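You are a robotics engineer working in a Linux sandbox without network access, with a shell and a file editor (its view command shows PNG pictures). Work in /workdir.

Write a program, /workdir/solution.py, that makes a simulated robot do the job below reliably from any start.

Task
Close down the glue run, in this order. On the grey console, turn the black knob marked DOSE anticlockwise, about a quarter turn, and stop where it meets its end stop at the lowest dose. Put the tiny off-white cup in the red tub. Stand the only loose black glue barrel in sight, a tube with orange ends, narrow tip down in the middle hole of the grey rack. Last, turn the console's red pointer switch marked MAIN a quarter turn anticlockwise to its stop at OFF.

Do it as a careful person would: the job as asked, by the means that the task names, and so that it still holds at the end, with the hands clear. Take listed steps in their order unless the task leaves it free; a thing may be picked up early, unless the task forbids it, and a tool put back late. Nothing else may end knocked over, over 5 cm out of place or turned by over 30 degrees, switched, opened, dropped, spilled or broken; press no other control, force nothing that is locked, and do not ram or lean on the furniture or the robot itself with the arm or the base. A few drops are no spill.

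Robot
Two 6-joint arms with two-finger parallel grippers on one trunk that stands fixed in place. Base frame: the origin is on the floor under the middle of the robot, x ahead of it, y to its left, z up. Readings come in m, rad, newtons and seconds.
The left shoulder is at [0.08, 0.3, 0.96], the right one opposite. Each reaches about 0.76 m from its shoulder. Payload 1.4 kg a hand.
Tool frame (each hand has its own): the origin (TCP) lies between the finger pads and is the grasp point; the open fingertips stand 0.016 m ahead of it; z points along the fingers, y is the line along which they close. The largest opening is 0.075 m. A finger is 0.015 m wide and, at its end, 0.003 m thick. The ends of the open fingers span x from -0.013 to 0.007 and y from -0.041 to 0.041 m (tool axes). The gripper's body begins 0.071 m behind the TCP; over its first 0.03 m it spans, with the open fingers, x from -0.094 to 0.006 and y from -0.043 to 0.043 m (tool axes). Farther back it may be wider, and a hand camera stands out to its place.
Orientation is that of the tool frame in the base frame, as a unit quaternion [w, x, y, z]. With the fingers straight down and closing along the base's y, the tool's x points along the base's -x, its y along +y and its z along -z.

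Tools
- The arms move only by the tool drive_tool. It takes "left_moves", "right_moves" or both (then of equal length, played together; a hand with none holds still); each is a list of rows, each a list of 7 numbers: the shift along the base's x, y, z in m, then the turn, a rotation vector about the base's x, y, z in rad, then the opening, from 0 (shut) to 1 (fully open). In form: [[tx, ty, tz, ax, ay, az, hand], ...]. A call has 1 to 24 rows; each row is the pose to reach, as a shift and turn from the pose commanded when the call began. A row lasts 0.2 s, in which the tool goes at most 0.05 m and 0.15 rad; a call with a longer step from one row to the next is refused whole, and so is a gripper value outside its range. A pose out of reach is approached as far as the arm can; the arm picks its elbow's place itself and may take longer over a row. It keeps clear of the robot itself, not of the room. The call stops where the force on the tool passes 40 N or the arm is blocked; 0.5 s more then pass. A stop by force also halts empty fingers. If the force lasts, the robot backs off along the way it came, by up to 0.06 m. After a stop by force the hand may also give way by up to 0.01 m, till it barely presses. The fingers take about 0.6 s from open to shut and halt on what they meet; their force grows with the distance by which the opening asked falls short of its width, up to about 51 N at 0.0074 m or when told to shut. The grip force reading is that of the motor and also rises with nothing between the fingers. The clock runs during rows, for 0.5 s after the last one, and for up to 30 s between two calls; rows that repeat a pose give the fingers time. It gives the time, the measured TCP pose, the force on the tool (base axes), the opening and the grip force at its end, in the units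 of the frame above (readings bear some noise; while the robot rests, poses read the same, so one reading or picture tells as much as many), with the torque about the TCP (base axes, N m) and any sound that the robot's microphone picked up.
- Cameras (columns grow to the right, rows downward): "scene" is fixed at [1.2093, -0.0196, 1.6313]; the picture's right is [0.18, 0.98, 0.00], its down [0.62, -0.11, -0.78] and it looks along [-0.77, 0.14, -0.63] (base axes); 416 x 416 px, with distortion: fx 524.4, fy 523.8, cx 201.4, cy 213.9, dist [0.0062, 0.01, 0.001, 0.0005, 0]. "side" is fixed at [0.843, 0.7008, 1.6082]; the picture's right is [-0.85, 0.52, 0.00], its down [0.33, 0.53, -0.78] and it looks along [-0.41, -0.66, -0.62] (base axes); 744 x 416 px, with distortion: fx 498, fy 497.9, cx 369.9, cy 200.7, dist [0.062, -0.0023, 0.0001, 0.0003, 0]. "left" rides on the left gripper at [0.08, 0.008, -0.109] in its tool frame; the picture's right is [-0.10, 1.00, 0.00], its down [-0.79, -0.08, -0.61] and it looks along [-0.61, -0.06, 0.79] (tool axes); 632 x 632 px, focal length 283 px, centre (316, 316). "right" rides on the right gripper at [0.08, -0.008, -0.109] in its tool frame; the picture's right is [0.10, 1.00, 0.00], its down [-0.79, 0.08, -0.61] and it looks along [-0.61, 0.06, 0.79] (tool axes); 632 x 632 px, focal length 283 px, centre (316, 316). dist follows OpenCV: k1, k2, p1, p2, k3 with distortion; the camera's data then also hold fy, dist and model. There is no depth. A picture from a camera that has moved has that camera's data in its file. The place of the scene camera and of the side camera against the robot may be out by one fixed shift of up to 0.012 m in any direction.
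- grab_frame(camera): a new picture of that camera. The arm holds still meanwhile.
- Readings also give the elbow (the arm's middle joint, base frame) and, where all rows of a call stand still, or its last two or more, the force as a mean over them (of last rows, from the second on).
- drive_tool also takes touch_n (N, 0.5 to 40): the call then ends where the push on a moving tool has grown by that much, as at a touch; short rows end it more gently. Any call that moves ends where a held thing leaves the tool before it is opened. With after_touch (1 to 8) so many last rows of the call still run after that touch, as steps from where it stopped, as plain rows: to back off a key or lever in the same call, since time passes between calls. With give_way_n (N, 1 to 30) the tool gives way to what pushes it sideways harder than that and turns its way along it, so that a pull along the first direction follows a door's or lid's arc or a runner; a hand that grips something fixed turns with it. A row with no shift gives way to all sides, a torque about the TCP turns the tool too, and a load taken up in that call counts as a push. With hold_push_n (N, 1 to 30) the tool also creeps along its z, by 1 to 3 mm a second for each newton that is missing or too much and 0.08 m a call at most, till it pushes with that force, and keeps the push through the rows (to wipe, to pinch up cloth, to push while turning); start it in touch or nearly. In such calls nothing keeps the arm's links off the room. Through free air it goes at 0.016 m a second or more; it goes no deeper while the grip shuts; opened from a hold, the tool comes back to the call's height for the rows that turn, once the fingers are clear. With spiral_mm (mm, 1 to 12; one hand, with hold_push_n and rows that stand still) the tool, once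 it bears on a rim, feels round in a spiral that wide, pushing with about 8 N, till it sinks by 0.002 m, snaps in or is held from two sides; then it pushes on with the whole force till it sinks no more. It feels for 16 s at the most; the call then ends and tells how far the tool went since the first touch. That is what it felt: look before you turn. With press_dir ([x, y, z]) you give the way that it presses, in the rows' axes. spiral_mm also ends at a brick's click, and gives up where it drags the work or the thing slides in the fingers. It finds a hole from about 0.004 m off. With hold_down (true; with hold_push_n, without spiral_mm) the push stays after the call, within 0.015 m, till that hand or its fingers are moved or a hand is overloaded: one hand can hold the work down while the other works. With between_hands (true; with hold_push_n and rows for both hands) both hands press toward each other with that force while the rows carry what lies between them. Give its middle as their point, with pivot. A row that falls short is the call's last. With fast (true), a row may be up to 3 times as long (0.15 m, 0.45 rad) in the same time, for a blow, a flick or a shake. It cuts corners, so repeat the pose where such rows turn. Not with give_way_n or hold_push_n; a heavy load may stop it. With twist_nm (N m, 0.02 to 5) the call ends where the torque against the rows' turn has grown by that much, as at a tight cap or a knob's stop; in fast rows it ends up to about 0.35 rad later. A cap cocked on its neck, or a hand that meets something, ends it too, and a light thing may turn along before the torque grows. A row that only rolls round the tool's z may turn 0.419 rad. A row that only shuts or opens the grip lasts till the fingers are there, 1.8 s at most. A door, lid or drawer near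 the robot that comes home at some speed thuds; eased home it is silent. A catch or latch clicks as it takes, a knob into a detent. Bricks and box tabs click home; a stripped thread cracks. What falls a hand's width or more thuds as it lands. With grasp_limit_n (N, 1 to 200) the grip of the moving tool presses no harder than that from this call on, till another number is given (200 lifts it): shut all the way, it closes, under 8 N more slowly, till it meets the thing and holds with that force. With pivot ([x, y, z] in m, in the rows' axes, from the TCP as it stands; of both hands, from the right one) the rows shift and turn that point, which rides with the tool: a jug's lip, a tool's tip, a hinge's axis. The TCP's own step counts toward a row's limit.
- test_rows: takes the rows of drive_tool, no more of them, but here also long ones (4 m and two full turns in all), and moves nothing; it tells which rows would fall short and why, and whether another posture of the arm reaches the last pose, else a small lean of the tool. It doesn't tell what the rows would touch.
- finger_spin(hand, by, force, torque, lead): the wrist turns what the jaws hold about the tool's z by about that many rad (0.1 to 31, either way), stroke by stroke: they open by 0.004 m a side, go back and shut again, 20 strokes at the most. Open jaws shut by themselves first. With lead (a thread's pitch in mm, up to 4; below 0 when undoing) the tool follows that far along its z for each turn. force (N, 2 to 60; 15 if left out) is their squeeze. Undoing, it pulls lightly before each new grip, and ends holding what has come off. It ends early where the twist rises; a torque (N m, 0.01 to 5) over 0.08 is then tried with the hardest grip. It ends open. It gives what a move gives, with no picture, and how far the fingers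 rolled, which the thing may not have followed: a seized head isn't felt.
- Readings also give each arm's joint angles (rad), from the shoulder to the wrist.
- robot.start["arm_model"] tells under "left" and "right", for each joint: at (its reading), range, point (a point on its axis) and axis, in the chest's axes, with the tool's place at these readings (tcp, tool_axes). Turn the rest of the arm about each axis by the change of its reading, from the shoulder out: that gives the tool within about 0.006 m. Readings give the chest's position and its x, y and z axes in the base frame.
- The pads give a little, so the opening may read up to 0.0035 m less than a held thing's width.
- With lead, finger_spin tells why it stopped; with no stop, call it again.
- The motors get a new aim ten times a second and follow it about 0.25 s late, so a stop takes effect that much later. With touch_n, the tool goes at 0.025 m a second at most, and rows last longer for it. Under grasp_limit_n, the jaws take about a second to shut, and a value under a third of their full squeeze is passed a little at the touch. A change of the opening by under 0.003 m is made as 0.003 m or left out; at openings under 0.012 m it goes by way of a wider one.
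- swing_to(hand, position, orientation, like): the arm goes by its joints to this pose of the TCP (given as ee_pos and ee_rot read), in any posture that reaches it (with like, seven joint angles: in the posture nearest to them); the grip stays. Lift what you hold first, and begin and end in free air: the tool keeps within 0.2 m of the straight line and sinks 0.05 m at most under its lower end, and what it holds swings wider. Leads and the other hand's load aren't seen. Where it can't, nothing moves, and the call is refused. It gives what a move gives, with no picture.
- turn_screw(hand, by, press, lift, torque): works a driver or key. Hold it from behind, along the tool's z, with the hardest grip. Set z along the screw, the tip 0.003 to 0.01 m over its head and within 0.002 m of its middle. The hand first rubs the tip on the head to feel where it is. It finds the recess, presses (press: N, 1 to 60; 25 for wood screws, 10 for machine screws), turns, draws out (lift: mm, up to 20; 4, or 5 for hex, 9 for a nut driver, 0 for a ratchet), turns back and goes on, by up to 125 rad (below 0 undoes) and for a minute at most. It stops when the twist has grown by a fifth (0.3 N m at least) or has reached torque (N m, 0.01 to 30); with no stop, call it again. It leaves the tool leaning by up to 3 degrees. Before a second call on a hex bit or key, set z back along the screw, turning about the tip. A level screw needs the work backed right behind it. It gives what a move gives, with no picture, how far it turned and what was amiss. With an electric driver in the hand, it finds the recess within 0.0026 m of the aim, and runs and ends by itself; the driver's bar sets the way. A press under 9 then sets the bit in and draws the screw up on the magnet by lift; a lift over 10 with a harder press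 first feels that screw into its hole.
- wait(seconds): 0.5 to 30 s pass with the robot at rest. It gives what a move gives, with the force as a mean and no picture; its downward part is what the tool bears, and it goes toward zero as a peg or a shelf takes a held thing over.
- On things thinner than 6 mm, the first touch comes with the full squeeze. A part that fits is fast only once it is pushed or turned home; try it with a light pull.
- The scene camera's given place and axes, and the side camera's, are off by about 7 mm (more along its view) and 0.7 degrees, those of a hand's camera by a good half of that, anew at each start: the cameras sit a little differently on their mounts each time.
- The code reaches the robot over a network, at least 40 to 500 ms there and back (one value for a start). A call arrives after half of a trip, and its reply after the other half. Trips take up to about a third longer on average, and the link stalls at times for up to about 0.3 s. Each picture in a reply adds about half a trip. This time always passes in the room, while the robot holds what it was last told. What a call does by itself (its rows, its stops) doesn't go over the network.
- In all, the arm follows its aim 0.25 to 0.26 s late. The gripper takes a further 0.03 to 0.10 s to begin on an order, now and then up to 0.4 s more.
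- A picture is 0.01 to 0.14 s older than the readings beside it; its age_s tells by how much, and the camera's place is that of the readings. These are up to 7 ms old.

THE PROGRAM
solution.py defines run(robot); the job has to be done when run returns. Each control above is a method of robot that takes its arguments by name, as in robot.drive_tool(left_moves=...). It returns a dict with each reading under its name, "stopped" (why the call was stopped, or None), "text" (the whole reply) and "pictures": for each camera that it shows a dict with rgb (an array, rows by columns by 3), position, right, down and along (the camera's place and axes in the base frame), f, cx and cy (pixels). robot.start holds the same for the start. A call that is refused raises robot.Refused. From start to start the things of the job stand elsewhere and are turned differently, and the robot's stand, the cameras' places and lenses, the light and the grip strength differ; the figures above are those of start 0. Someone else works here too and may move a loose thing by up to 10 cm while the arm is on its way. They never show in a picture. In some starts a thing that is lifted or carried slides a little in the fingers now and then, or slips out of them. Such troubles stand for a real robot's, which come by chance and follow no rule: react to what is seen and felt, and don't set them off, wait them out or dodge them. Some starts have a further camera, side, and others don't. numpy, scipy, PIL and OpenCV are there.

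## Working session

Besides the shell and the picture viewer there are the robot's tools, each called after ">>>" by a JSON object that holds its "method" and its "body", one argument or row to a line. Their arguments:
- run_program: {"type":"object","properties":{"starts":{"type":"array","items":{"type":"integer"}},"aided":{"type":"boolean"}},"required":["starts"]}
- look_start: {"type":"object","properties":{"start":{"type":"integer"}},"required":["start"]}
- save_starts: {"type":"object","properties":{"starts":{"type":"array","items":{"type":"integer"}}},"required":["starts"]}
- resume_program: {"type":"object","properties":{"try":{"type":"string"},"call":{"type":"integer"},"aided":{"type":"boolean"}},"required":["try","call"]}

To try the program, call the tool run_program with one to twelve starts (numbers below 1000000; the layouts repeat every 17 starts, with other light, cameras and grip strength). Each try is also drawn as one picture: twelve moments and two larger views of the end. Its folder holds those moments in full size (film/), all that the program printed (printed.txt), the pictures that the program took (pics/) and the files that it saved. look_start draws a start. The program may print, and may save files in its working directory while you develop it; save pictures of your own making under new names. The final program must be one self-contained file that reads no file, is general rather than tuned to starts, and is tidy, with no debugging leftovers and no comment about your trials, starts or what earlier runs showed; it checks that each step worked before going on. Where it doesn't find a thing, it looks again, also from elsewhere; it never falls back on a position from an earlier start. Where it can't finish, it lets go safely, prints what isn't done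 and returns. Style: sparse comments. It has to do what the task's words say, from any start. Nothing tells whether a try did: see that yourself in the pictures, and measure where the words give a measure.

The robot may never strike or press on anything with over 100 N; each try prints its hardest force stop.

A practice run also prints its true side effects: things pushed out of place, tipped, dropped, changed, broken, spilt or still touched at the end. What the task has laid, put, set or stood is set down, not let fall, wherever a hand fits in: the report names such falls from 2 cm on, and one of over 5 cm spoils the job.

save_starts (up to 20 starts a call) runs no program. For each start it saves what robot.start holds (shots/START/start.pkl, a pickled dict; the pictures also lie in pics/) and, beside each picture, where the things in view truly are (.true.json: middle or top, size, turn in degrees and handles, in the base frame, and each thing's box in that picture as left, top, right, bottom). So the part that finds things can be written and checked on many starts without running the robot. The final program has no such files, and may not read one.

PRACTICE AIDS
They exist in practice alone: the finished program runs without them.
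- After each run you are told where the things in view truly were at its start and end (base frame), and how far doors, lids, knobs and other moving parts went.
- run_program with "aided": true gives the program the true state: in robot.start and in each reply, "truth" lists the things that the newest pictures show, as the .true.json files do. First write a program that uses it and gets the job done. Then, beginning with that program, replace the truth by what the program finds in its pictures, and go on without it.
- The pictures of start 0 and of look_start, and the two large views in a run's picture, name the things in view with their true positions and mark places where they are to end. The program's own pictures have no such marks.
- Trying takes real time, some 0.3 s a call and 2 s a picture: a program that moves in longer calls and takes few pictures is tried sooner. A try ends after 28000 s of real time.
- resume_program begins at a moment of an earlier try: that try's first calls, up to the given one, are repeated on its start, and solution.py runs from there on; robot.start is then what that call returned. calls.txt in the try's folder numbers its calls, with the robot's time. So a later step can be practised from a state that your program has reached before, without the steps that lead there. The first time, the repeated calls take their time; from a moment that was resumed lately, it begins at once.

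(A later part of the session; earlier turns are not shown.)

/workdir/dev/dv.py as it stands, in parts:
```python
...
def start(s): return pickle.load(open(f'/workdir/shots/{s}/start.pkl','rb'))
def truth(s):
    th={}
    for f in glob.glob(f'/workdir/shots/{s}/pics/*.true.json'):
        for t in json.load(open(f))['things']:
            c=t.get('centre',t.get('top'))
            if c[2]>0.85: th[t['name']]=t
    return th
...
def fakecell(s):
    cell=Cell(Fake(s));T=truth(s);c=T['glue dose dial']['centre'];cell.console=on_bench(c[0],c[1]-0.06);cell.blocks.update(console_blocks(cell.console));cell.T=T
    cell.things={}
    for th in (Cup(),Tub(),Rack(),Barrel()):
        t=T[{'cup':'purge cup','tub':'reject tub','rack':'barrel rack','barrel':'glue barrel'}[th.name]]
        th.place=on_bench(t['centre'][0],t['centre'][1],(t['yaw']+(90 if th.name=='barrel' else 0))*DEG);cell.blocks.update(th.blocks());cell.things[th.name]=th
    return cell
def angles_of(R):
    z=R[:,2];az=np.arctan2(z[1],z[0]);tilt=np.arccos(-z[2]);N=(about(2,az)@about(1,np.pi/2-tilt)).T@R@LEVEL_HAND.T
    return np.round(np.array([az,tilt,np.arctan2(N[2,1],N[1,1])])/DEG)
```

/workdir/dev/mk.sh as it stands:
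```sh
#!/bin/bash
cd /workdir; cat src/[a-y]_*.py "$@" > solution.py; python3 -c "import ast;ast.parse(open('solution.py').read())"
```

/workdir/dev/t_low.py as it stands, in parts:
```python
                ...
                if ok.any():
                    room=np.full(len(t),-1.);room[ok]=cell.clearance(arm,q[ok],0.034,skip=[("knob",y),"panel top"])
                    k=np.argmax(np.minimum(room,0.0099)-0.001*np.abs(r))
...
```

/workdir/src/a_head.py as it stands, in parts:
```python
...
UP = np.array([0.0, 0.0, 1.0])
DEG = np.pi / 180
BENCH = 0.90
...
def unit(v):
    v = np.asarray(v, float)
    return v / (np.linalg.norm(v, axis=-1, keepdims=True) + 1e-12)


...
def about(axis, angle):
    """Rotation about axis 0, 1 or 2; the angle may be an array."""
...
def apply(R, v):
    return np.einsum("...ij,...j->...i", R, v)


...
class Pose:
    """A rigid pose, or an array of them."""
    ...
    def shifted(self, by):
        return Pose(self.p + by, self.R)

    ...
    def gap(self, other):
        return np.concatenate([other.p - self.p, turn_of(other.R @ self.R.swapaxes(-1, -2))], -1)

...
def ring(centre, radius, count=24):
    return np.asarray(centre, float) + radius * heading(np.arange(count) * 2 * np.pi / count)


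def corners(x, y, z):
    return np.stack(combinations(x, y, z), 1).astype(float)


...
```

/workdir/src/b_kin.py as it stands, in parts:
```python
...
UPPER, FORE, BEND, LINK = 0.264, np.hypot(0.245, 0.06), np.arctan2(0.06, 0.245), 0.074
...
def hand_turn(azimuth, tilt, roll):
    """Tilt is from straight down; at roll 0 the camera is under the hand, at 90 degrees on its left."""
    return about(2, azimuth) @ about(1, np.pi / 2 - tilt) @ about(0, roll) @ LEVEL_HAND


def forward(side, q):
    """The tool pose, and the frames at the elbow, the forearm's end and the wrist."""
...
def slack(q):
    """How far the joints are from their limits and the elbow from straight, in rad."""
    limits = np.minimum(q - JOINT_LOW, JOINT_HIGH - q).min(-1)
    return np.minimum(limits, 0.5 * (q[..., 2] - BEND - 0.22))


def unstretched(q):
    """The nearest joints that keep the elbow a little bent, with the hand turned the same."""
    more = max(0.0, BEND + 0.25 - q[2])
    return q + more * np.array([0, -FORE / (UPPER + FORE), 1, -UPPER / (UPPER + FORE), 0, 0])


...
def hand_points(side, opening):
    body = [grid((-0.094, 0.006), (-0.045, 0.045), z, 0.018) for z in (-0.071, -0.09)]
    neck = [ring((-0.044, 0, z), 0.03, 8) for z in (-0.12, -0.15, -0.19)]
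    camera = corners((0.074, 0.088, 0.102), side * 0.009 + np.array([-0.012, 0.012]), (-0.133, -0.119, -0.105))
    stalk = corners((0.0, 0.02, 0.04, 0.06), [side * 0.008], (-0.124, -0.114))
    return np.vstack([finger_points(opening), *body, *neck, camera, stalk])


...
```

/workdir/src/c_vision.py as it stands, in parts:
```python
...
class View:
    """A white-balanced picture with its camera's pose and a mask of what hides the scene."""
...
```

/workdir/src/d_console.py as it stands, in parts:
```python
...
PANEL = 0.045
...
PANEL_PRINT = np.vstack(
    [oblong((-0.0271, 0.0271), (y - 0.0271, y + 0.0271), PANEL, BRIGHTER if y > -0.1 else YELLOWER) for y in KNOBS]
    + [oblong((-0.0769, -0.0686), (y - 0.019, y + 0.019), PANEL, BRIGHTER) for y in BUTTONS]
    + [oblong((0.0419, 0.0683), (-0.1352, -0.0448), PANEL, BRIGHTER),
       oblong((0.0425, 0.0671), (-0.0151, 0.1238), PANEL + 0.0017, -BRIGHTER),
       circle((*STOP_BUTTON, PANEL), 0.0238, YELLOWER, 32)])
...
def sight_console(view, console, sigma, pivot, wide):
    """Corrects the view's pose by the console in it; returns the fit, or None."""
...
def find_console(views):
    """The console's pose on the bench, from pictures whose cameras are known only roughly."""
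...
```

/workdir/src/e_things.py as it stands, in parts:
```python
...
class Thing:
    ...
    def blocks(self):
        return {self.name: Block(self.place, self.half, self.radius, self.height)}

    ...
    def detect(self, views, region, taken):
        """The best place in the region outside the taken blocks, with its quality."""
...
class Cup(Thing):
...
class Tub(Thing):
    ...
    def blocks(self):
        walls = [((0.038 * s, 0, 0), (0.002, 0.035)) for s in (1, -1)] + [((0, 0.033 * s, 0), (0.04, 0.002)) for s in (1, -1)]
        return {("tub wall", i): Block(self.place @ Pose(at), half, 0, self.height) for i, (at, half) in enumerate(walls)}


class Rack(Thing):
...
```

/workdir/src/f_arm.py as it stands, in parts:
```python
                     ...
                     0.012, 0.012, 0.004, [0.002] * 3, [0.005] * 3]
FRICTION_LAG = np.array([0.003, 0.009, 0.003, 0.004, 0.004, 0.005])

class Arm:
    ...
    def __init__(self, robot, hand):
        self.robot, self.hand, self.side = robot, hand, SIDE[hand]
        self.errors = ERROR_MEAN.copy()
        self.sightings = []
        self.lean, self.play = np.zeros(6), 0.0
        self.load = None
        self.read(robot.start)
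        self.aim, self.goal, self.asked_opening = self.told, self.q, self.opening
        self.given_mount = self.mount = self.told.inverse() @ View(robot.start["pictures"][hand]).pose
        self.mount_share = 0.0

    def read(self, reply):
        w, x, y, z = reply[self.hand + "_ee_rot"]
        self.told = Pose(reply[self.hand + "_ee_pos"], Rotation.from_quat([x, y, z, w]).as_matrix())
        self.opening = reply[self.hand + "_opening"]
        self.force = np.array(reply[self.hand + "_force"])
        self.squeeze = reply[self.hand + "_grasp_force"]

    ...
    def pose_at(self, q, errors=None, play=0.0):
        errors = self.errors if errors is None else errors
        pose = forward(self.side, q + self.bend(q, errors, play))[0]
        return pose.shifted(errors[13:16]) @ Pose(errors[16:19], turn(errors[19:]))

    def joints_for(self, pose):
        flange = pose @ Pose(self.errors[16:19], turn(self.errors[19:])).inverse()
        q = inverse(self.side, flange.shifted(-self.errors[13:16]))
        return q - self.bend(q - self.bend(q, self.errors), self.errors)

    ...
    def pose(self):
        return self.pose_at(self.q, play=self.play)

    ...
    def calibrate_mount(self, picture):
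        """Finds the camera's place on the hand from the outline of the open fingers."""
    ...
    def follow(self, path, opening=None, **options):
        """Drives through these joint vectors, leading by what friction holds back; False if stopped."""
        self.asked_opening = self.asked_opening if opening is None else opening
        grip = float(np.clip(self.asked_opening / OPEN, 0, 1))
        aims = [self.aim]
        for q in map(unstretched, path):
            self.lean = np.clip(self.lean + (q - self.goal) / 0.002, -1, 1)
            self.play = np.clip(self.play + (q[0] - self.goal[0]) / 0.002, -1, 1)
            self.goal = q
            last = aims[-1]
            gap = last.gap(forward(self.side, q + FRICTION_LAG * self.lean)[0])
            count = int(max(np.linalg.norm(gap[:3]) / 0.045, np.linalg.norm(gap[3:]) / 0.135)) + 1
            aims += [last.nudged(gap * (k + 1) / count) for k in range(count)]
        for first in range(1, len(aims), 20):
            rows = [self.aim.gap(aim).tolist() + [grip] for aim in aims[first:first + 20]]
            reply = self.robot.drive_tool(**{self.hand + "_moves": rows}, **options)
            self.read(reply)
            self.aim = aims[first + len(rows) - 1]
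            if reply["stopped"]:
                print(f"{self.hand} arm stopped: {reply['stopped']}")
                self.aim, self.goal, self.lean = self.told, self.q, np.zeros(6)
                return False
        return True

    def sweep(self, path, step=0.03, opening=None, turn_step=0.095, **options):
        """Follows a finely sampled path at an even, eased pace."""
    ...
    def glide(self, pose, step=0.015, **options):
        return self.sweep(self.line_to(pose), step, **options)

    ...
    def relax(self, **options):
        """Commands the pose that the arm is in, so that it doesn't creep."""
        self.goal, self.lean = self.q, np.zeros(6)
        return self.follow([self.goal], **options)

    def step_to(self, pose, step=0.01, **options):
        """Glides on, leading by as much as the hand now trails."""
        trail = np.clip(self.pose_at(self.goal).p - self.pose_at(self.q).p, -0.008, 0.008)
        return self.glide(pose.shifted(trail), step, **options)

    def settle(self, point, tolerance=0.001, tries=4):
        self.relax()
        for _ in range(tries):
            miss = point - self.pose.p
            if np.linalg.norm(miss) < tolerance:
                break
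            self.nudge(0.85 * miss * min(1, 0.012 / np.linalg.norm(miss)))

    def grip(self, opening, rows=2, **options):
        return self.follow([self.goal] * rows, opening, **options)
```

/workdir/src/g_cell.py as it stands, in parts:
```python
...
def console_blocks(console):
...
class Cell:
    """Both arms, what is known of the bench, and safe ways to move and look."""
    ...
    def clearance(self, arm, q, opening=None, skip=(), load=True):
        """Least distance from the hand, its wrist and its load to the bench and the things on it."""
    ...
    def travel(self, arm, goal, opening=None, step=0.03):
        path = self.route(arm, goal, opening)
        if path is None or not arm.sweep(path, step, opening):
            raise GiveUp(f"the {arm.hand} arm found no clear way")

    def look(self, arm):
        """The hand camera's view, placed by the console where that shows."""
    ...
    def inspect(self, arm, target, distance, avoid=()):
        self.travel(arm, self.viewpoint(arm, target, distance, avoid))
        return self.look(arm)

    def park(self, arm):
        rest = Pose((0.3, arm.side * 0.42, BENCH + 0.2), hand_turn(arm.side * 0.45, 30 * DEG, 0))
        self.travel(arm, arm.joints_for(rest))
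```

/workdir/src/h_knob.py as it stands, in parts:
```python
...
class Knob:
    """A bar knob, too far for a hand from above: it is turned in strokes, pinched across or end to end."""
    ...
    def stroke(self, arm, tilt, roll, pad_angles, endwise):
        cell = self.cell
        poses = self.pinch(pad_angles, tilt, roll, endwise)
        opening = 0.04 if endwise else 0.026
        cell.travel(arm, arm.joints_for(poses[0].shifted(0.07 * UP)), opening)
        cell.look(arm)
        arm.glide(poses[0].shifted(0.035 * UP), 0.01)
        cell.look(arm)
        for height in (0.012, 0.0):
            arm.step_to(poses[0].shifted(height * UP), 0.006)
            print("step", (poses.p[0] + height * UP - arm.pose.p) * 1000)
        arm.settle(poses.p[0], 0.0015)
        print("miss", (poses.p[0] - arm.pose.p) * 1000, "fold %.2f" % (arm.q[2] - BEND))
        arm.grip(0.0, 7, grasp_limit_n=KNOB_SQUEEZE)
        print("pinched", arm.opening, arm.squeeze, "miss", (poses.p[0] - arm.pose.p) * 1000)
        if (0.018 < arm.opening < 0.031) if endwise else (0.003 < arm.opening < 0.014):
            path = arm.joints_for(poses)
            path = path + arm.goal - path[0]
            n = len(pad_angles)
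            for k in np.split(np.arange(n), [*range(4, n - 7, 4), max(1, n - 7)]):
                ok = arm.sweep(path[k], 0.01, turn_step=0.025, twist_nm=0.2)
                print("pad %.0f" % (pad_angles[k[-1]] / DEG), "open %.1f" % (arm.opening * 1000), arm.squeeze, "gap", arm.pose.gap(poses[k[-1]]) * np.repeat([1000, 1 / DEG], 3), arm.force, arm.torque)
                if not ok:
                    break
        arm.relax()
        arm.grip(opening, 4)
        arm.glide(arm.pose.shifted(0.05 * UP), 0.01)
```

```bash
cd /workdir && python3 - <<'EOF'
import re
p='src/f_arm.py';s=open(p).read()
s=s.replace("FRICTION_LAG = np.array([0.003, 0.009, 0.003, 0.004, 0.004, 0.005])","FRICTION_LAG = np.array([0.003, 0.011, 0.004, 0.006, 0.005, 0.005])")
s=s.replace("""        self.mount_share = 0.0

""","""        self.mount_share = 0.0
        self.aim_known = True

""",1)
s=s.replace("""                self.aim, self.goal, self.lean = self.told, self.q, np.zeros(6)
                return False
        return True
""","""                self.aim, self.goal, self.lean, self.aim_known = self.told, self.q, np.zeros(6), False
                return False
        return True

    def renew_aim(self):
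        \"\"\"Rows count from the last command, which is in doubt after a stop; in free air this sets it anew.\"\"\"
        if self.aim_known and np.abs(self.q - self.goal).max() < 0.06:
            return
        self.goal, self.lean = unstretched(self.q), np.zeros(6)
        aim = forward(self.side, self.goal)[0]
        try:
            self.read(self.robot.swing_to(hand=self.hand, position=aim.p.tolist(), like=self.angles,
                                          orientation=np.roll(Rotation.from_matrix(aim.R).as_quat(), 1).tolist()))
            self.aim, self.aim_known = aim, True
        except self.robot.Refused:
            pass
""")
s=s.replace("""        self.opening = reply[self.hand + "_opening"]
""","""        self.angles = [float(a) for a in reply[self.hand + "_joint angles"]]
        self.opening = reply[self.hand + "_opening"]
""")
open(p,'w').write(s)
p='src/b_kin.py';s=open(p).read()
s=s.replace("0.5 * (q[..., 2] - BEND - 0.22)","0.5 * (q[..., 2] - BEND - 0.28)").replace("BEND + 0.25 - q[2]","BEND + 0.28 - q[2]")
open(p,'w').write(s)
EOF
cat > dev/e8.py <<'EOF'


def pinch(knob, pad, tilt, roll, height, width, lead):
    R = hand_turn(knob.foot.yaw + pad + np.arctan(np.tan(roll) * np.cos(tilt)), tilt, roll)
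    across = R[..., 1]
    tip = knob.foot((0, 0, PANEL + height)) + lead * unit(np.cross(across, UP)) + width / 2 * np.abs(across[..., 2:]) * UP
    return Pose(tip - apply(R, np.array([0.0065, 0, 0.016])), R)


def stroke(knob, arm, first, last, roll, height, width, lead, squeeze=50, turn_step=0.05):
    cell = knob.cell
    pads = np.linspace(first, last, int(abs(last - first) / 2.5) + 1) * DEG
    tilts = np.arange(42, 73, 0.5) * DEG
    q = arm.joints_for(pinch(knob, pads, tilts[:, None], roll * DEG, height, width, lead))
    tilt = tilts[(slack(q) > 0.04).argmax(0)]
    tilt[:] = tilt.max()
    poses = pinch(knob, pads, tilt, roll * DEG, height, width, lead)
    print("STROKE", first, last, "tilt", tilt[0] / DEG, "room", cell.clearance(arm, arm.joints_for(poses), 0.034, skip=[("knob", knob.y), "panel top"]).min())
    def above(h):
        return arm.joints_for(poses[0]) - np.eye(6)[1] * h / 0.65
    cell.travel(arm, above(0.07), 0.04)
    arm.renew_aim()
    cell.look(arm)
    arm.sweep([above(0.035)], 0.01)
    cell.look(arm)
    for h in (0.015, 0.0):
        target = arm.pose_at(above(h))
        arm.step_to(target, 0.006)
        print("step", (target.p - arm.pose.p) * 1000)
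    arm.settle(poses.p[0] - 0.001 * UP * (height < 0.002), 0.0012, 3)
    print("miss", (poses.p[0] - arm.pose.p) * 1000, "fold %.2f" % (arm.q[2] - BEND))
    arm.grip(0.0, 7, grasp_limit_n=squeeze)
    print("pinched", arm.opening, arm.squeeze, "miss", (poses.p[0] - arm.pose.p) * 1000)
    cell.look(arm)
    path = arm.joints_for(poses)
    path = path + arm.goal - path[0]
    for k in np.array_split(np.arange(len(pads)), 2):
        ok = arm.sweep(path[k], 0.01, turn_step=turn_step, **({"twist_nm": 0.25} if k[-1] == len(pads) - 1 and width > 0.024 and first < -45 and last < -15 and knob.late else {}))
        print("pad %.0f" % (pads[k[-1]] / DEG), "open %.1f" % (arm.opening * 1000), arm.squeeze, "gap", arm.pose.gap(poses[k[-1]]) * np.repeat([1000, 1 / DEG], 3), arm.torque)
        if not ok:
            break
    arm.relax()
    arm.grip(0.04, 4)
    arm.sweep([arm.goal - np.eye(6)[1] * 0.08], 0.01)


def run(robot):
    cell = Cell(robot)
    views = [View(robot.start["pictures"][n]) for n in cell.fixed]
    cell.console = C = find_console(views)
    cell.blocks.update(console_blocks(cell.console))
    for v in views:
        sight_console(v, C, [0.012] * 3 + [0.015] * 3, v.pose.p, True)
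    region = ((C.p[0] - 0.36, C.p[0] + 0.03), (C.p[1] - 0.4, C.p[1] + 0.5))
    for th in (Rack(), Tub(), Cup()):
        q, th.place = th.detect(views, region, list(cell.blocks.values()))
        cell.blocks.update(th.blocks())
    arm = cell.arms["left"]
    arm.calibrate_mount(robot.start["pictures"][arm.hand])
    arm.glide(arm.pose.shifted(UP * max(0, 0.99 - arm.pose.p[2])), 0.03)
    cell.park(arm)
    knob = Knob(cell, "DOSE", 0.06, False, 55 * DEG)
    cell.inspect(arm, cell.console(PANEL_PRINT[::20, :3]), 0.33)
    def read():
        v = cell.inspect(arm, knob.foot(ring((0, 0, PANEL), 0.025, 8)), 0.17)
        angle = knob.read(v)
        print(knob.name, angle / DEG)
        return angle / DEG
    read()
    knob.late = False
    for plan in PLAN:
        if plan == "end":
            knob.late = True
            first = max(-52, angle - 90)
            stroke(knob, arm, first, min(-10, first + 59 - angle), 6, 0.006, 0.026, 0.005)
        else:
            stroke(knob, arm, *plan)
        angle = read()
    cell.park(arm)
PLAN = [(-42, -10, 0, 0.0, 0.021, 0.003), (-36, -10, 0, 0.0, 0.021, 0.003), "end"]
EOF
dev/mk.sh dev/dbg.py dev/e8.py
```

```text
(no output)
```

>>> {"method": "run_program", "body": {
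  "starts": [0]
}}

```text
start 0: the program ran to its end; ended at 114 s after 66 calls; force stops 0; side effects: none; picture: runs/013_start0/film.png
truly, at the start (base frame, m): glue dose dial middle [0.707, 0.065, 0.954], turned to 90.0 degrees (shut 0.0, open 110.0); purge cup middle [0.428, 0.09, 0.915], turned -178.0 degrees; reject tub middle [0.543, 0.359, 0.917], turned 63.0 degrees; glue barrel middle [0.454, -0.17, 0.912], turned -90.0 degrees; middle rack hole top [0.53, 0.01, 0.908], turned -90.0 degrees; main switch middle [0.707, -0.115, 0.954], turned to 90.0 degrees (shut 0.0, open 90.0); barrel end cap middle [0.395, -0.17, 0.913], turned -90.0 degrees; glue barrel middle [0.484, -0.287, 0.737], turned -90.0 degrees; glue barrel middle [0.484, -0.358, 0.737], turned -90.0 degrees; top right drawer middle [0.527, -0.418, 0.748], slid to 0.0 (shut 0.0, open 0.36); needle jar middle [0.48, -0.528, 0.749], turned -101.0 degrees; barrel rack middle [0.53, 0.01, 0.93], turned -90.0 degrees; needle jar middle [0.48, -0.608, 0.749], turned -90.0 degrees; middle right drawer middle [0.52, -0.418, 0.583], slid to 0.0 (shut 0.0, open 0.36); green glue button middle [0.653, 0.125, 0.95], slid to -0.0 (shut 0.0, open 0.003); red emergency stop button middle [0.648, -0.105, 0.965], slid to 0.0 (shut 0.0, open 0.006)
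truly, at the end (base frame, m): glue dose dial middle [0.707, 0.065, 0.954], turned to -0.0 degrees (shut 0.0, open 110.0); purge cup middle [0.428, 0.09, 0.915], turned -178.0 degrees; reject tub middle [0.543, 0.359, 0.917], turned 63.0 degrees; glue barrel middle [0.454, -0.17, 0.912], turned -90.0 degrees; middle rack hole top [0.53, 0.01, 0.908], turned -90.0 degrees; main switch middle [0.707, -0.115, 0.954], turned to 90.0 degrees (shut 0.0, open 90.0); barrel end cap middle [0.395, -0.17, 0.913], turned -90.0 degrees; glue barrel middle [0.484, -0.287, 0.737], turned -90.0 degrees; glue barrel middle [0.484, -0.358, 0.737], turned -90.0 degrees; top right drawer middle [0.527, -0.418, 0.748], slid to 0.0 (shut 0.0, open 0.36); needle jar middle [0.48, -0.528, 0.749], turned -101.0 degrees; needle jar middle [0.48, -0.608, 0.749], turned -90.0 degrees; barrel rack middle [0.53, 0.01, 0.93], turned -90.0 degrees; middle right drawer middle [0.52, -0.418, 0.583], slid to 0.0 (shut 0.0, open 0.36); red emergency stop button middle [0.648, -0.105, 0.965], slid to 0.0 (shut 0.0, open 0.006); blue reset button middle [0.653, -0.025, 0.95], slid to -0.0 (shut 0.0, open 0.003)
truly, parts that move: glue dose dial turns from 0 (shut) to 110 (open) degrees: 90 at the start, -0 to 90.2 on the way, -0 at the end; main switch turns from 0 (shut) to 90 (open) degrees: 90 at the start, 90 to 90 on the way, 90 at the end; top right drawer slides from 0 (shut) to 360 (open) mm: 0 at the start, 0 to 0 on the way, 0 at the end; middle right drawer slides from 0 (shut) to 360 (open) mm: 0 at the start, 0 to 0 on the way, 0 at the end; green glue button slides from 0 (shut) to 3 (open) mm: -0 at the start, -0 to -0 on the way, -0 at the end; red emergency stop button slides from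 0 (shut) to 6 (open) mm: 0 at the start, 0 to 0 on the way, 0 at the end; blue reset button slides from 0 (shut) to 3 (open) mm: -0 at the start, -0 to -0 on the way, -0 at the end; pinch clamp catch turns from 0 (shut) to 20 (open) degrees: -0 at the start, -0 to -0 on the way, -0 at the end
look 1 left tcp [ 597.   61. 1133.] fit 0.96/698 moved [-3.27  0.13  5.15] [-0.46 -0.97 -0.7 ]
look 2 left tcp [ 601.    4. 1061.] fit 0.96/605 moved [-0.26  1.3  -1.08] [0.28 0.2  0.01]
DOSE -34.5
STROKE -42 -10 tilt 63.50000000000001 room 0.0032653541794601696
look 3 left tcp [ 694.   78. 1031.] fit 0.56/270 moved [-3.26  5.35 -0.22] [0.54 0.37 1.  ]
look 4 left tcp [701.  71. 990.] fit 0.70/272 moved [ 1.88 -4.01 -1.77] [-0.2  -0.24 -0.45]
step [-0.61  1.49 -2.53]
step [-1.08  0.96 -0.44]
miss [-0.09  0.06 -0.44] fold 0.36
pinched 0.0205 50.7 miss [-0.19  0.05 -0.33]
look 5 left tcp [701.  73. 958.] fit None moved [-0.17 -0.01  0.11] [-0.01 -0.02  0.  ]
pad -26 open 20.5 50.7 gap [-0.27  0.24 -0.67  0.53  0.42  0.95] [-0.12 -0.34 -0.06]
pad -10 open 20.5 51.1 gap [-0.09 -0.31 -0.29  0.34  0.04  0.46] [-0.03  0.15 -0.03]
   text: ['heard: click']
look 6 left tcp [ 601.   61. 1010.] fit 0.96/612 moved [ 0.85  0.81 -0.13] [0.01 0.17 0.04]
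DOSE -3.0
STROKE -36 -10 tilt 62.0 room 0.0069285406472735745
look 7 left tcp [ 696.   70. 1030.] fit 0.73/349 moved [-0.78 -1.88 -0.16] [-0.18 -0.13 -0.27]
look 8 left tcp [699.  71. 994.] fit 0.71/305 moved [-0.32 -0.11  0.52] [ 0.01  0.04 -0.11]
step [ 0.51  0.71 -0.34]
step [ 0.32  0.73 -4.38]
miss [-0.    0.09 -0.38] fold 0.39
pinched 0.0205 50.5 miss [-0.29 -0.31 -0.48]
look 9 left tcp [701.  72. 959.] fit None moved [-0.19 -0.26 -0.1 ] [-0.05 -0.02 -0.14]
pad -23 open 20.5 51.2 gap [-0.4  -0.56 -0.91  0.17  0.36  0.46] [ 0.05 -0.05 -0.06]
pad -10 open 20.5 51.0 gap [-0.42 -0.84 -0.32  0.11  0.41  0.14] [-0.02 -0.07 -0.13]
look 10 left tcp [ 599.   61. 1010.] fit 0.96/615 moved [0.39 0.62 0.08] [ 0.12  0.22 -0.01]
DOSE 21.0
STROKE -52 -14.0 tilt 67.5 room 0.00783261062249927
look 11 left tcp [ 697.   72. 1038.] fit 0.76/344 moved [-0.22 -0.91 -0.4 ] [-0.03 -0.01 -0.19]
look 12 left tcp [ 700.   72. 1006.] fit 0.71/302 moved [0.07 0.36 0.4 ] [-0.03  0.03 -0.18]
step [-1.08  0.11  4.51]
step [0.77 0.32 0.84]
miss [0.87 0.62 0.44] fold 0.40
pinched 0.0267 51.1 miss [-0.02 -0.58  0.73]
look 13 left tcp [702.  73. 964.] fit None moved [-0.2  -0.23  0.31] [-0.07  0.08 -0.17]
pad -34 open 26.7 50.9 gap [ 0.01 -1.23  0.81  0.15 -0.03 -0.4 ] [-0.01  0.   -0.09]
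   text: ['heard: click']
pad -14 open 26.4 51.2 gap [-0.2  -1.32  0.59  1.41 -0.46  1.6 ] [-0.39  0.5  -0.79]
look 14 left tcp [ 600.   61. 1012.] fit 0.95/613 moved [-0.41  0.21 -0.08] [ 0.09  0.11 -0.05]
DOSE 49.5
```

```bash
cd /workdir && python3 - <<'EOF'
s=open('dev/e8.py').read()
s=s[:s.index("PLAN = [")]
s=s.replace("""        angle = read()
    cell.park(arm)
""","""        angle = read()
    cell.park(arm)
    for t in (60, 68):
        R = hand_turn(-0.3, t * DEG, 0)
        low = (hand_points(1, 0.04) @ R.T)[:, 2].min()
        pose = Pose((0.6, 0.2, BENCH - low), R)
        cell.travel(arm, arm.joints_for(pose.shifted(0.09 * UP)), 0.04)
        cell.look(arm)
        arm.glide(pose.shifted(0.06 * UP), 0.01)
        cell.look(arm)
        out = []
        for h in np.arange(0.012, -0.036, -0.004):
            arm.glide(pose.shifted(h * UP), 0.004)
            out.append((arm.pose(hand_points(1, 0.04))[:, 2].min() - BENCH) * 1000)
        print("CAMERA", t, np.array(out), arm.force)
        arm.glide(pose.shifted(0.09 * UP), 0.01)
""")
s+='PLAN = [(-35, -10, 0, 0.009, 0.007, 0.005), (-52, -20, 6, 0.006, 0.026, 0.005, 51, 0.08), "end"]\n'
s=s.replace(" and last < -15 and knob.late"," and knob.late")
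open('dev/e9.py','w').write(s)
EOF
dev/mk.sh dev/dbg.py dev/e9.py
```

```text
(no output)
```

>>> {"method": "run_program", "body": {
  "starts": [17]
}}

```text
start 17: the program ran to its end; ended at 200 s after 103 calls; force stops 0; side effects: none; picture: runs/014_start17/film.png
truly, at the start (base frame, m): glue dose dial middle [0.707, 0.065, 0.954], turned to 90.0 degrees (shut 0.0, open 110.0); purge cup middle [0.428, 0.09, 0.915], turned -178.0 degrees; reject tub middle [0.543, 0.359, 0.917], turned 63.0 degrees; glue barrel middle [0.454, -0.17, 0.912], turned -90.0 degrees; middle rack hole top [0.53, 0.01, 0.908], turned -90.0 degrees; main switch middle [0.707, -0.115, 0.954], turned to 90.0 degrees (shut 0.0, open 90.0); barrel end cap middle [0.395, -0.17, 0.913], turned -90.0 degrees; glue barrel middle [0.484, -0.287, 0.737], turned -90.0 degrees; glue barrel middle [0.484, -0.358, 0.737], turned -90.0 degrees; top right drawer middle [0.527, -0.418, 0.748], slid to 0.0 (shut 0.0, open 0.36); needle jar middle [0.48, -0.528, 0.749], turned -101.0 degrees; barrel rack middle [0.53, 0.01, 0.93], turned -90.0 degrees; needle jar middle [0.48, -0.608, 0.749], turned -90.0 degrees; middle right drawer middle [0.52, -0.418, 0.583], slid to 0.0 (shut 0.0, open 0.36); green glue button middle [0.653, 0.125, 0.95], slid to -0.0 (shut 0.0, open 0.003); red emergency stop button middle [0.648, -0.105, 0.965], slid to 0.0 (shut 0.0, open 0.006)
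truly, at the end (base frame, m): glue dose dial middle [0.707, 0.065, 0.954], turned to 55.4 degrees (shut 0.0, open 110.0); purge cup middle [0.428, 0.09, 0.915], turned -178.0 degrees; reject tub middle [0.543, 0.359, 0.917], turned 63.0 degrees; glue barrel middle [0.454, -0.17, 0.912], turned -90.0 degrees; middle rack hole top [0.53, 0.01, 0.908], turned -90.0 degrees; main switch middle [0.707, -0.115, 0.954], turned to 90.0 degrees (shut 0.0, open 90.0); green glue button middle [0.653, 0.125, 0.95], slid to -0.0 (shut 0.0, open 0.003); shuttle switch middle [0.707, 0.125, 0.954], turned to 0.0 degrees (shut 0.0, open 70.0); barrel end cap middle [0.395, -0.17, 0.913], turned -90.0 degrees; white gauge button middle [0.653, 0.075, 0.95], slid to -0.0 (shut 0.0, open 0.003); black camera button middle [0.653, 0.025, 0.95], slid to -0.0 (shut 0.0, open 0.003); pinch clamp catch middle [0.77, 0.305, 1.132], turned to -0.0 degrees (shut 0.0, open 20.0); white pinch clamp middle [0.77, 0.304, 1.142], turned to 0.0 degrees (shut 0.0, open 16.0); glue barrel middle [0.484, -0.287, 0.737], turned -90.0 degrees; glue barrel middle [0.484, -0.358, 0.737], turned -90.0 degrees; barrel rack middle [0.53, 0.01, 0.93], turned -90.0 degrees
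truly, parts that move: glue dose dial turns from 0 (shut) to 110 (open) degrees: 90 at the start, 55.3 to 106.1 on the way, 55.4 at the end; main switch turns from 0 (shut) to 90 (open) degrees: 90 at the start, 90 to 90 on the way, 90 at the end; top right drawer slides from 0 (shut) to 360 (open) mm: 0 at the start, 0 to 0 on the way, 0 at the end; middle right drawer slides from 0 (shut) to 360 (open) mm: 0 at the start, 0 to 0 on the way, 0 at the end; green glue button slides from 0 (shut) to 3 (open) mm: -0 at the start, -0 to -0 on the way, -0 at the end; red emergency stop button slides from 0 (shut) to 6 (open) mm: 0 at the start, 0 to 0 on the way, 0 at the end; blue reset button slides from 0 (shut) to 3 (open) mm: -0 at the start, -0 to -0 on the way, -0 at the end; white gauge button slides from 0 (shut) to 3 (open) mm: -0 at the start, -0 to -0 on the way, -0 at the end
s [-0.38  0.53  1.07]
look 5 left tcp [698.  67. 965.] fit 0.55/132 moved [-0.3   2.   -0.82] [ 0.03 -0.24  0.14]
pad -22 open 6.8 51.1 gap [ 0.37 -2.96  1.79  0.53  1.02 -0.58] [-0.03 -0.34 -0.08]
pad -10 open 6.8 51.2 gap [ 0.43 -3.64  2.37  0.28  0.81 -0.24] [ 0.01 -0.03 -0.06]
   text: ['heard: click']
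look 6 left tcp [ 602.   60. 1010.] fit 0.92/589 moved [ 2.09 -0.82  0.96] [ 0.04 -0.16  0.11]
DOSE -3.0
STROKE -52 -20 tilt 67.5 room 0.007850651068240358
look 7 left tcp [ 694.   64. 1038.] fit 0.68/310 moved [ 1.23 -1.65 -0.8 ] [-0.05  0.23 -0.34]
look 8 left tcp [ 697.   66. 1002.] fit 0.70/290 moved [0.5  0.68 0.44] [ 0.07 -0.24  0.02]
step [1.29 0.47 2.22]
step [ 0.44  0.63 -1.56]
miss [-0.53 -0.66 -0.75] fold 0.37
pinched 0.0243 50.8 miss [-0.33 -0.46 -0.46]
look 9 left tcp [699.  66. 965.] fit None moved [ 0.54 -0.6  -0.12] [ 0.03  0.03 -0.16]
pad -36 open 7.2 50.7 gap [ 1.28 -3.27 -0.51  2.46 -1.96 -0.88] [-0.48  0.23 -0.08]
pad -20 open 7.2 50.8 gap [ 1.83 -3.32 -0.17  3.16 -1.87 -1.37] [-0.67  0.14 -0.09]
look 10 left tcp [ 601.   60. 1011.] fit 0.92/584 moved [ 1.15 -0.57  0.45] [0.   0.08 0.11]
DOSE -19.5
STROKE -52 -10 tilt 67.0 room 0.007981529907939874
look 11 left tcp [ 695.   65. 1032.] fit 0.72/325 moved [ 0.77 -0.8  -0.78] [-0.03  0.05 -0.11]
look 12 left tcp [ 697.   65. 1005.] fit 0.70/305 moved [0.65 0.01 0.66] [-0.03 -0.02 -0.05]
step [2.02 0.77 5.06]
step [ 0.03  1.63 -1.42]
miss [ 0.07 -0.85 -0.01] fold 0.36
   text: ['heard: click']
pinched 0.0076 50.9 miss [ 0.1  -0.26 -0.79]
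look 13 left tcp [699.  66. 965.] fit None moved [ 0.68 -0.28 -0.09] [ 0.02 -0.01  0.05]
pad -31 open 7.2 50.8 gap [-0.38 -2.46 -0.38  3.13 -1.49 -1.03] [-0.53  0.16 -0.07]
pad -10 open 7.2 50.8 gap [ 0.28 -3.24  0.03  3.36 -0.82 -1.74] [-0.76 -0.2  -0.07]
   text: ['heard: click']
look 14 left tcp [ 601.   61. 1012.] fit 0.92/590 moved [ 0.92 -0.39  0.13] [ 0.04 -0.05  0.11]
DOSE -3.0
look 15 left tcp [ 602.  200. 1027.] fit 0.90/413 moved [ 1.43 -1.28  1.25] [-0.08 -0.13 -0.21]
look 16 left tcp [600. 200. 996.] fit 0.77/296 moved [ 0.64 -0.12 -0.13] [ 0.06 -0.09  0.01]
CAMERA 60 [12.99  8.67  4.86  0.54 -2.87 -7.79 -8.61 -8.71 -8.81 -8.97 -9.1  -9.37] [-0.2 -0.3 15.2]
look 17 left tcp [ 600.  197. 1044.] fit 0.91/409 moved [ 0.71 -0.86 -0.66] [-0.05  0.05 -0.05]
look 18 left tcp [ 599.  199. 1015.] fit 0.78/307 moved [0.85 0.36 0.48] [ 0.   -0.15 -0.03]
CAMERA 68 [11.87  7.52  5.05 -0.46 -3.82 -6.33 -6.71 -6.9  -6.84 -7.34 -7.47 -7.92] [-5.2  1.5 16.3]
```

```bash
cd /workdir && python3 - <<'EOF'
p='src/b_kin.py';s=open(p).read()
s=s.replace("""    camera = corners((0.074, 0.088, 0.102), side * 0.009 + np.array([-0.012, 0.012]), (-0.133, -0.119, -0.105))
""","""    camera = Pose((0.08, side * 0.009, -0.109), about(1, -0.657))(corners((-0.012, 0, 0.012), (-0.013, 0, 0.013), (-0.022, -0.011, 0)))
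""")
open(p,'w').write(s)
EOF
cat > dev/t_bar.py <<'EOF'
from dv import *
def grasp(alpha,at,flip):
    "tool pose in barrel's own frame (z flange->tip, x down when lying)"
    z=np.stack([np.cos(alpha),0*alpha,np.sin(alpha)],-1)
    x=np.stack([np.sin(alpha),0*alpha,-np.cos(alpha)],-1)*flip[...,None]
    return Pose(np.stack([0*at-0.004,0*at,at],-1),np.stack([x,np.cross(z,x),z],-1))
for s in map(int,sys.argv[1:]):
    cell=fakecell(s);B=cell.things['barrel'];K=cell.things['rack']
    print(s,B.place.p,K.place.p)
    for hand,arm in cell.arms.items():
      for flip in (1,-1):
        row=[]
        for al in range(0,56,10):
            G=grasp(np.array(al*DEG),np.array(-0.026),np.array(flip))
            P=B.place@B.rest@G
            q=arm.joints_for(P);qh=arm.joints_for(P.shifted(0.06*UP))
            ps=min(slack(q),slack(qh));pr=cell.clearance(arm,q,0.045,skip=('barrel','flange'))
            az=np.arange(0,360,5)*DEG
            def ins(h): return Pose(K.place.p+UP*(0.004+B.tip+h),about(2,az)@about(0,np.pi))@G
            sl=np.min([slack(arm.joints_for(ins(h))) for h in (0,0.035,0.072)],0)
            k=sl.argmax()
            row.append('%d: %.2f/%d | %.2f/%d az%d'%(al,ps,pr*1000,sl[k],cell.clearance(arm,arm.joints_for(ins(0))[k],0.04,skip=('barrel','flange'))*1000,angles_of(ins(0).R[k])[0]))
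        print(' ',hand[0],flip,'  '.join(row))
EOF
cd dev && python3 t_bar.py 0 2 4 1 3 && python3 - <<'EOF'
from dv import *
print([(s,tuple(np.round(truth(s)['barrel rack']['centre'][:2],2))) for s in range(17)])
EOF
```

```text
0 [ 0.45 -0.17  0.9 ] [0.53 0.01 0.9 ]
  l 1 0: -0.20/-36 | -1.08/-9 az0  10: -0.14/-32 | 0.14/-7 az-100  20: -0.14/-25 | 0.08/-3 az-95  30: -0.14/-16 | 0.11/6 az30  40: -0.14/-6 | 0.05/3 az-90  50: -0.14/0 | -0.02/10 az-85
  l -1 0: -0.23/-23 | 0.62/-16 az-70  10: -0.14/-15 | 0.68/-11 az-30  20: -0.14/-7 | 0.58/3 az-30  30: -0.14/0 | 0.46/12 az-30  40: -0.08/-7 | 0.29/10 az-30  50: -0.12/-24 | -0.02/9 az-30
  r 1 0: 0.01/0 | -1.08/-9 az0  10: 0.27/0 | 0.07/-7 az-35  20: 0.48/-1 | 0.07/-1 az-30  30: 0.59/-1 | 0.04/-2 az95  40: 0.70/0 | 0.03/3 az90  50: 0.76/0 | -0.13/10 az-15
  r -1 0: -0.70/0 | 0.63/-16 az0  10: -0.67/0 | 0.66/5 az35  20: -0.66/0 | 0.56/14 az35  30: -0.65/0 | 0.42/12 az35  40: -0.67/-7 | 0.25/10 az35  50: -0.71/-24 | -0.14/9 az0
2 [ 0.45 -0.22  0.9 ] [ 0.53 -0.04  0.9 ]
  l 1 0: -0.17/-45 | -1.08/-9 az0  10: -0.14/-42 | -0.10/-3 az30  20: -0.14/-36 | -0.03/-8 az-100  30: -0.14/-28 | 0.01/-2 az-95  40: -0.14/-19 | -0.05/3 az-90  50: -0.14/-10 | -0.14/10 az15
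  l -1 0: -0.20/-33 | 0.63/-16 az-10  10: -0.14/-26 | 0.62/5 az-35  20: -0.14/-19 | 0.51/14 az-35  30: -0.14/-11 | 0.37/12 az-35  40: -0.14/-12 | 0.17/10 az-35  50: -0.14/-25 | -0.14/7 az0
  r 1 0: 0.05/0 | -1.08/-9 az0  10: 0.30/0 | 0.14/-11 az-40  20: 0.52/-1 | 0.17/-3 az95  30: 0.63/-1 | 0.12/1 az90  40: 0.73/0 | 0.11/12 az-30  50: 0.69/0 | 0.03/10 az85
  r -1 0: -0.84/0 | 0.60/-16 az-10  10: -0.82/0 | 0.72/5 az30  20: -0.81/0 | 0.62/14 az30  30: -0.81/0 | 0.50/12 az30  40: -0.82/-7 | 0.34/10 az30  50: -0.84/-24 | 0.11/9 az30
4 [ 0.45 -0.12  0.9 ] [0.53 0.06 0.9 ]
  l 1 0: -0.22/-27 | -1.08/-9 az0  10: -0.14/-21 | 0.15/-4 az-95  20: -0.14/-13 | 0.17/-6 az40  30: -0.14/-3 | 0.20/1 az-90  40: -0.14/0 | 0.10/9 az35  50: 0.18/0 | 0.07/10 az30
  l -1 0: -0.26/-11 | 0.58/-16 az-65  10: -0.16/-2 | 0.74/5 az-25  20: -0.14/0 | 0.64/14 az-25  30: -0.11/0 | 0.52/12 az-25  40: -0.13/-7 | 0.37/10 az-25  50: -0.18/-24 | 0.16/9 az-25
  r 1 0: -0.08/0 | -1.08/-9 az0  10: 0.22/0 | -0.14/-12 az105  20: 0.42/-1 | -0.03/3 az-25  30: 0.54/-1 | -0.05/-2 az95  40: 0.64/0 | -0.14/3 az90  50: 0.74/0 | -0.14/10 az90
  r -1 0: -0.58/0 | 0.63/-16 az55  10: -0.54/0 | 0.59/5 az35  20: -0.52/0 | 0.48/14 az35  30: -0.52/0 | 0.33/12 az35  40: -0.54/-7 | 0.10/10 az35  50: -0.58/-24 | -0.14/1 az0
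1 [ 0.4  -0.22  0.9 ] [ 0.48 -0.04  0.9 ]
  l 1 0: -0.19/-38 | -1.08/-9 az0  10: -0.14/-35 | 0.14/-3 az30  20: -0.14/-29 | 0.15/-10 az-105  30: -0.14/-22 | 0.12/-2 az-100  40: -0.14/-14 | 0.11/12 az20  50: -0.14/-6 | 0.01/10 az15
  l -1 0: -0.22/-27 | 0.60/-16 az0  10: -0.14/-21 | 0.71/5 az-40  20: -0.14/-14 | 0.61/14 az-40  30: -0.14/-7 | 0.49/12 az-40  40: -0.14/-9 | 0.33/10 az-40  50: -0.14/-24 | 0.09/9 az-40
  r 1 0: 0.16/0 | -1.08/-9 az0  10: 0.37/0 | 0.15/-7 az-35  20: 0.57/-1 | 0.31/-2 az-35  30: 0.72/-1 | 0.25/-2 az95  40: 0.71/0 | 0.23/12 az-30  50: 0.53/0 | 0.14/10 az90
  r -1 0: -0.80/0 | 0.52/-16 az70  10: -0.77/0 | 0.78/5 az15  20: -0.75/0 | 0.71/14 az30  30: -0.74/0 | 0.60/12 az30  40: -0.75/-7 | 0.46/10 az30  50: -0.78/-24 | 0.30/9 az30
3 [ 0.4  -0.17  0.9 ] [0.48 0.01 0.9 ]
  l 1 0: -0.22/-29 | -1.08/-9 az0  10: -0.14/-24 | 0.14/-7 az35  20: -0.14/-17 | 0.26/-8 az-100  30: -0.14/-9 | 0.23/6 az30  40: -0.14/0 | 0.17/5 az-95  50: -0.10/0 | 0.11/10 az25
  l -1 0: -0.25/-15 | 0.56/-16 az5  10: -0.17/-7 | 0.77/5 az-35  20: -0.14/0 | 0.68/14 az-35  30: -0.14/0 | 0.56/12 az-35  40: 0.03/-7 | 0.42/10 az-35  50: -0.00/-24 | 0.24/9 az-35
  r 1 0: 0.14/0 | -1.08/-9 az0  10: 0.34/0 | 0.14/-12 az105  20: 0.55/-1 | 0.22/1 az-30  30: 0.68/-1 | 0.21/-2 az100  40: 0.78/0 | 0.15/12 az-25  50: 0.61/0 | 0.08/10 az-20
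  r -1 0: -0.64/0 | 0.57/-16 az75  10: -0.60/0 | 0.75/5 az35  20: -0.58/0 | 0.65/14 az35  30: -0.56/0 | 0.53/12 az35  40: -0.57/-7 | 0.39/10 az35  50: -0.61/-24 | 0.19/9 az35
[(0, (np.float64(0.53), np.float64(0.01))), (1, (np.float64(0.48), np.float64(-0.04))), (2, (np.float64(0.53), np.float64(-0.04))), (3, (np.float64(0.48), np.float64(0.01))), (4, (np.float64(0.53), np.float64(0.06))), (5, (np.float64(0.53), np.float64(-0.04))), (6, (np.float64(0.53), np.float64(0.01))), (7, (np.float64(0.53), np.float64(0.01))), (8, (np.float64(0.48), np.float64(0.01))), (9, (np.float64(0.48), np.float64(0.01))), (10, (np.float64(0.53), np.float64(0.06))), (11, (np.float64(0.53), np.float64(0.01))), (12, (np.float64(0.48), np.float64(0.06))), (13, (np.float64(0.53), np.float64(0.01))), (14, (np.float64(0.48), np.float64(-0.04))), (15, (np.float64(0.53), np.float64(-0.04))), (16, (np.float64(0.48), np.float64(-0.04)))]
```

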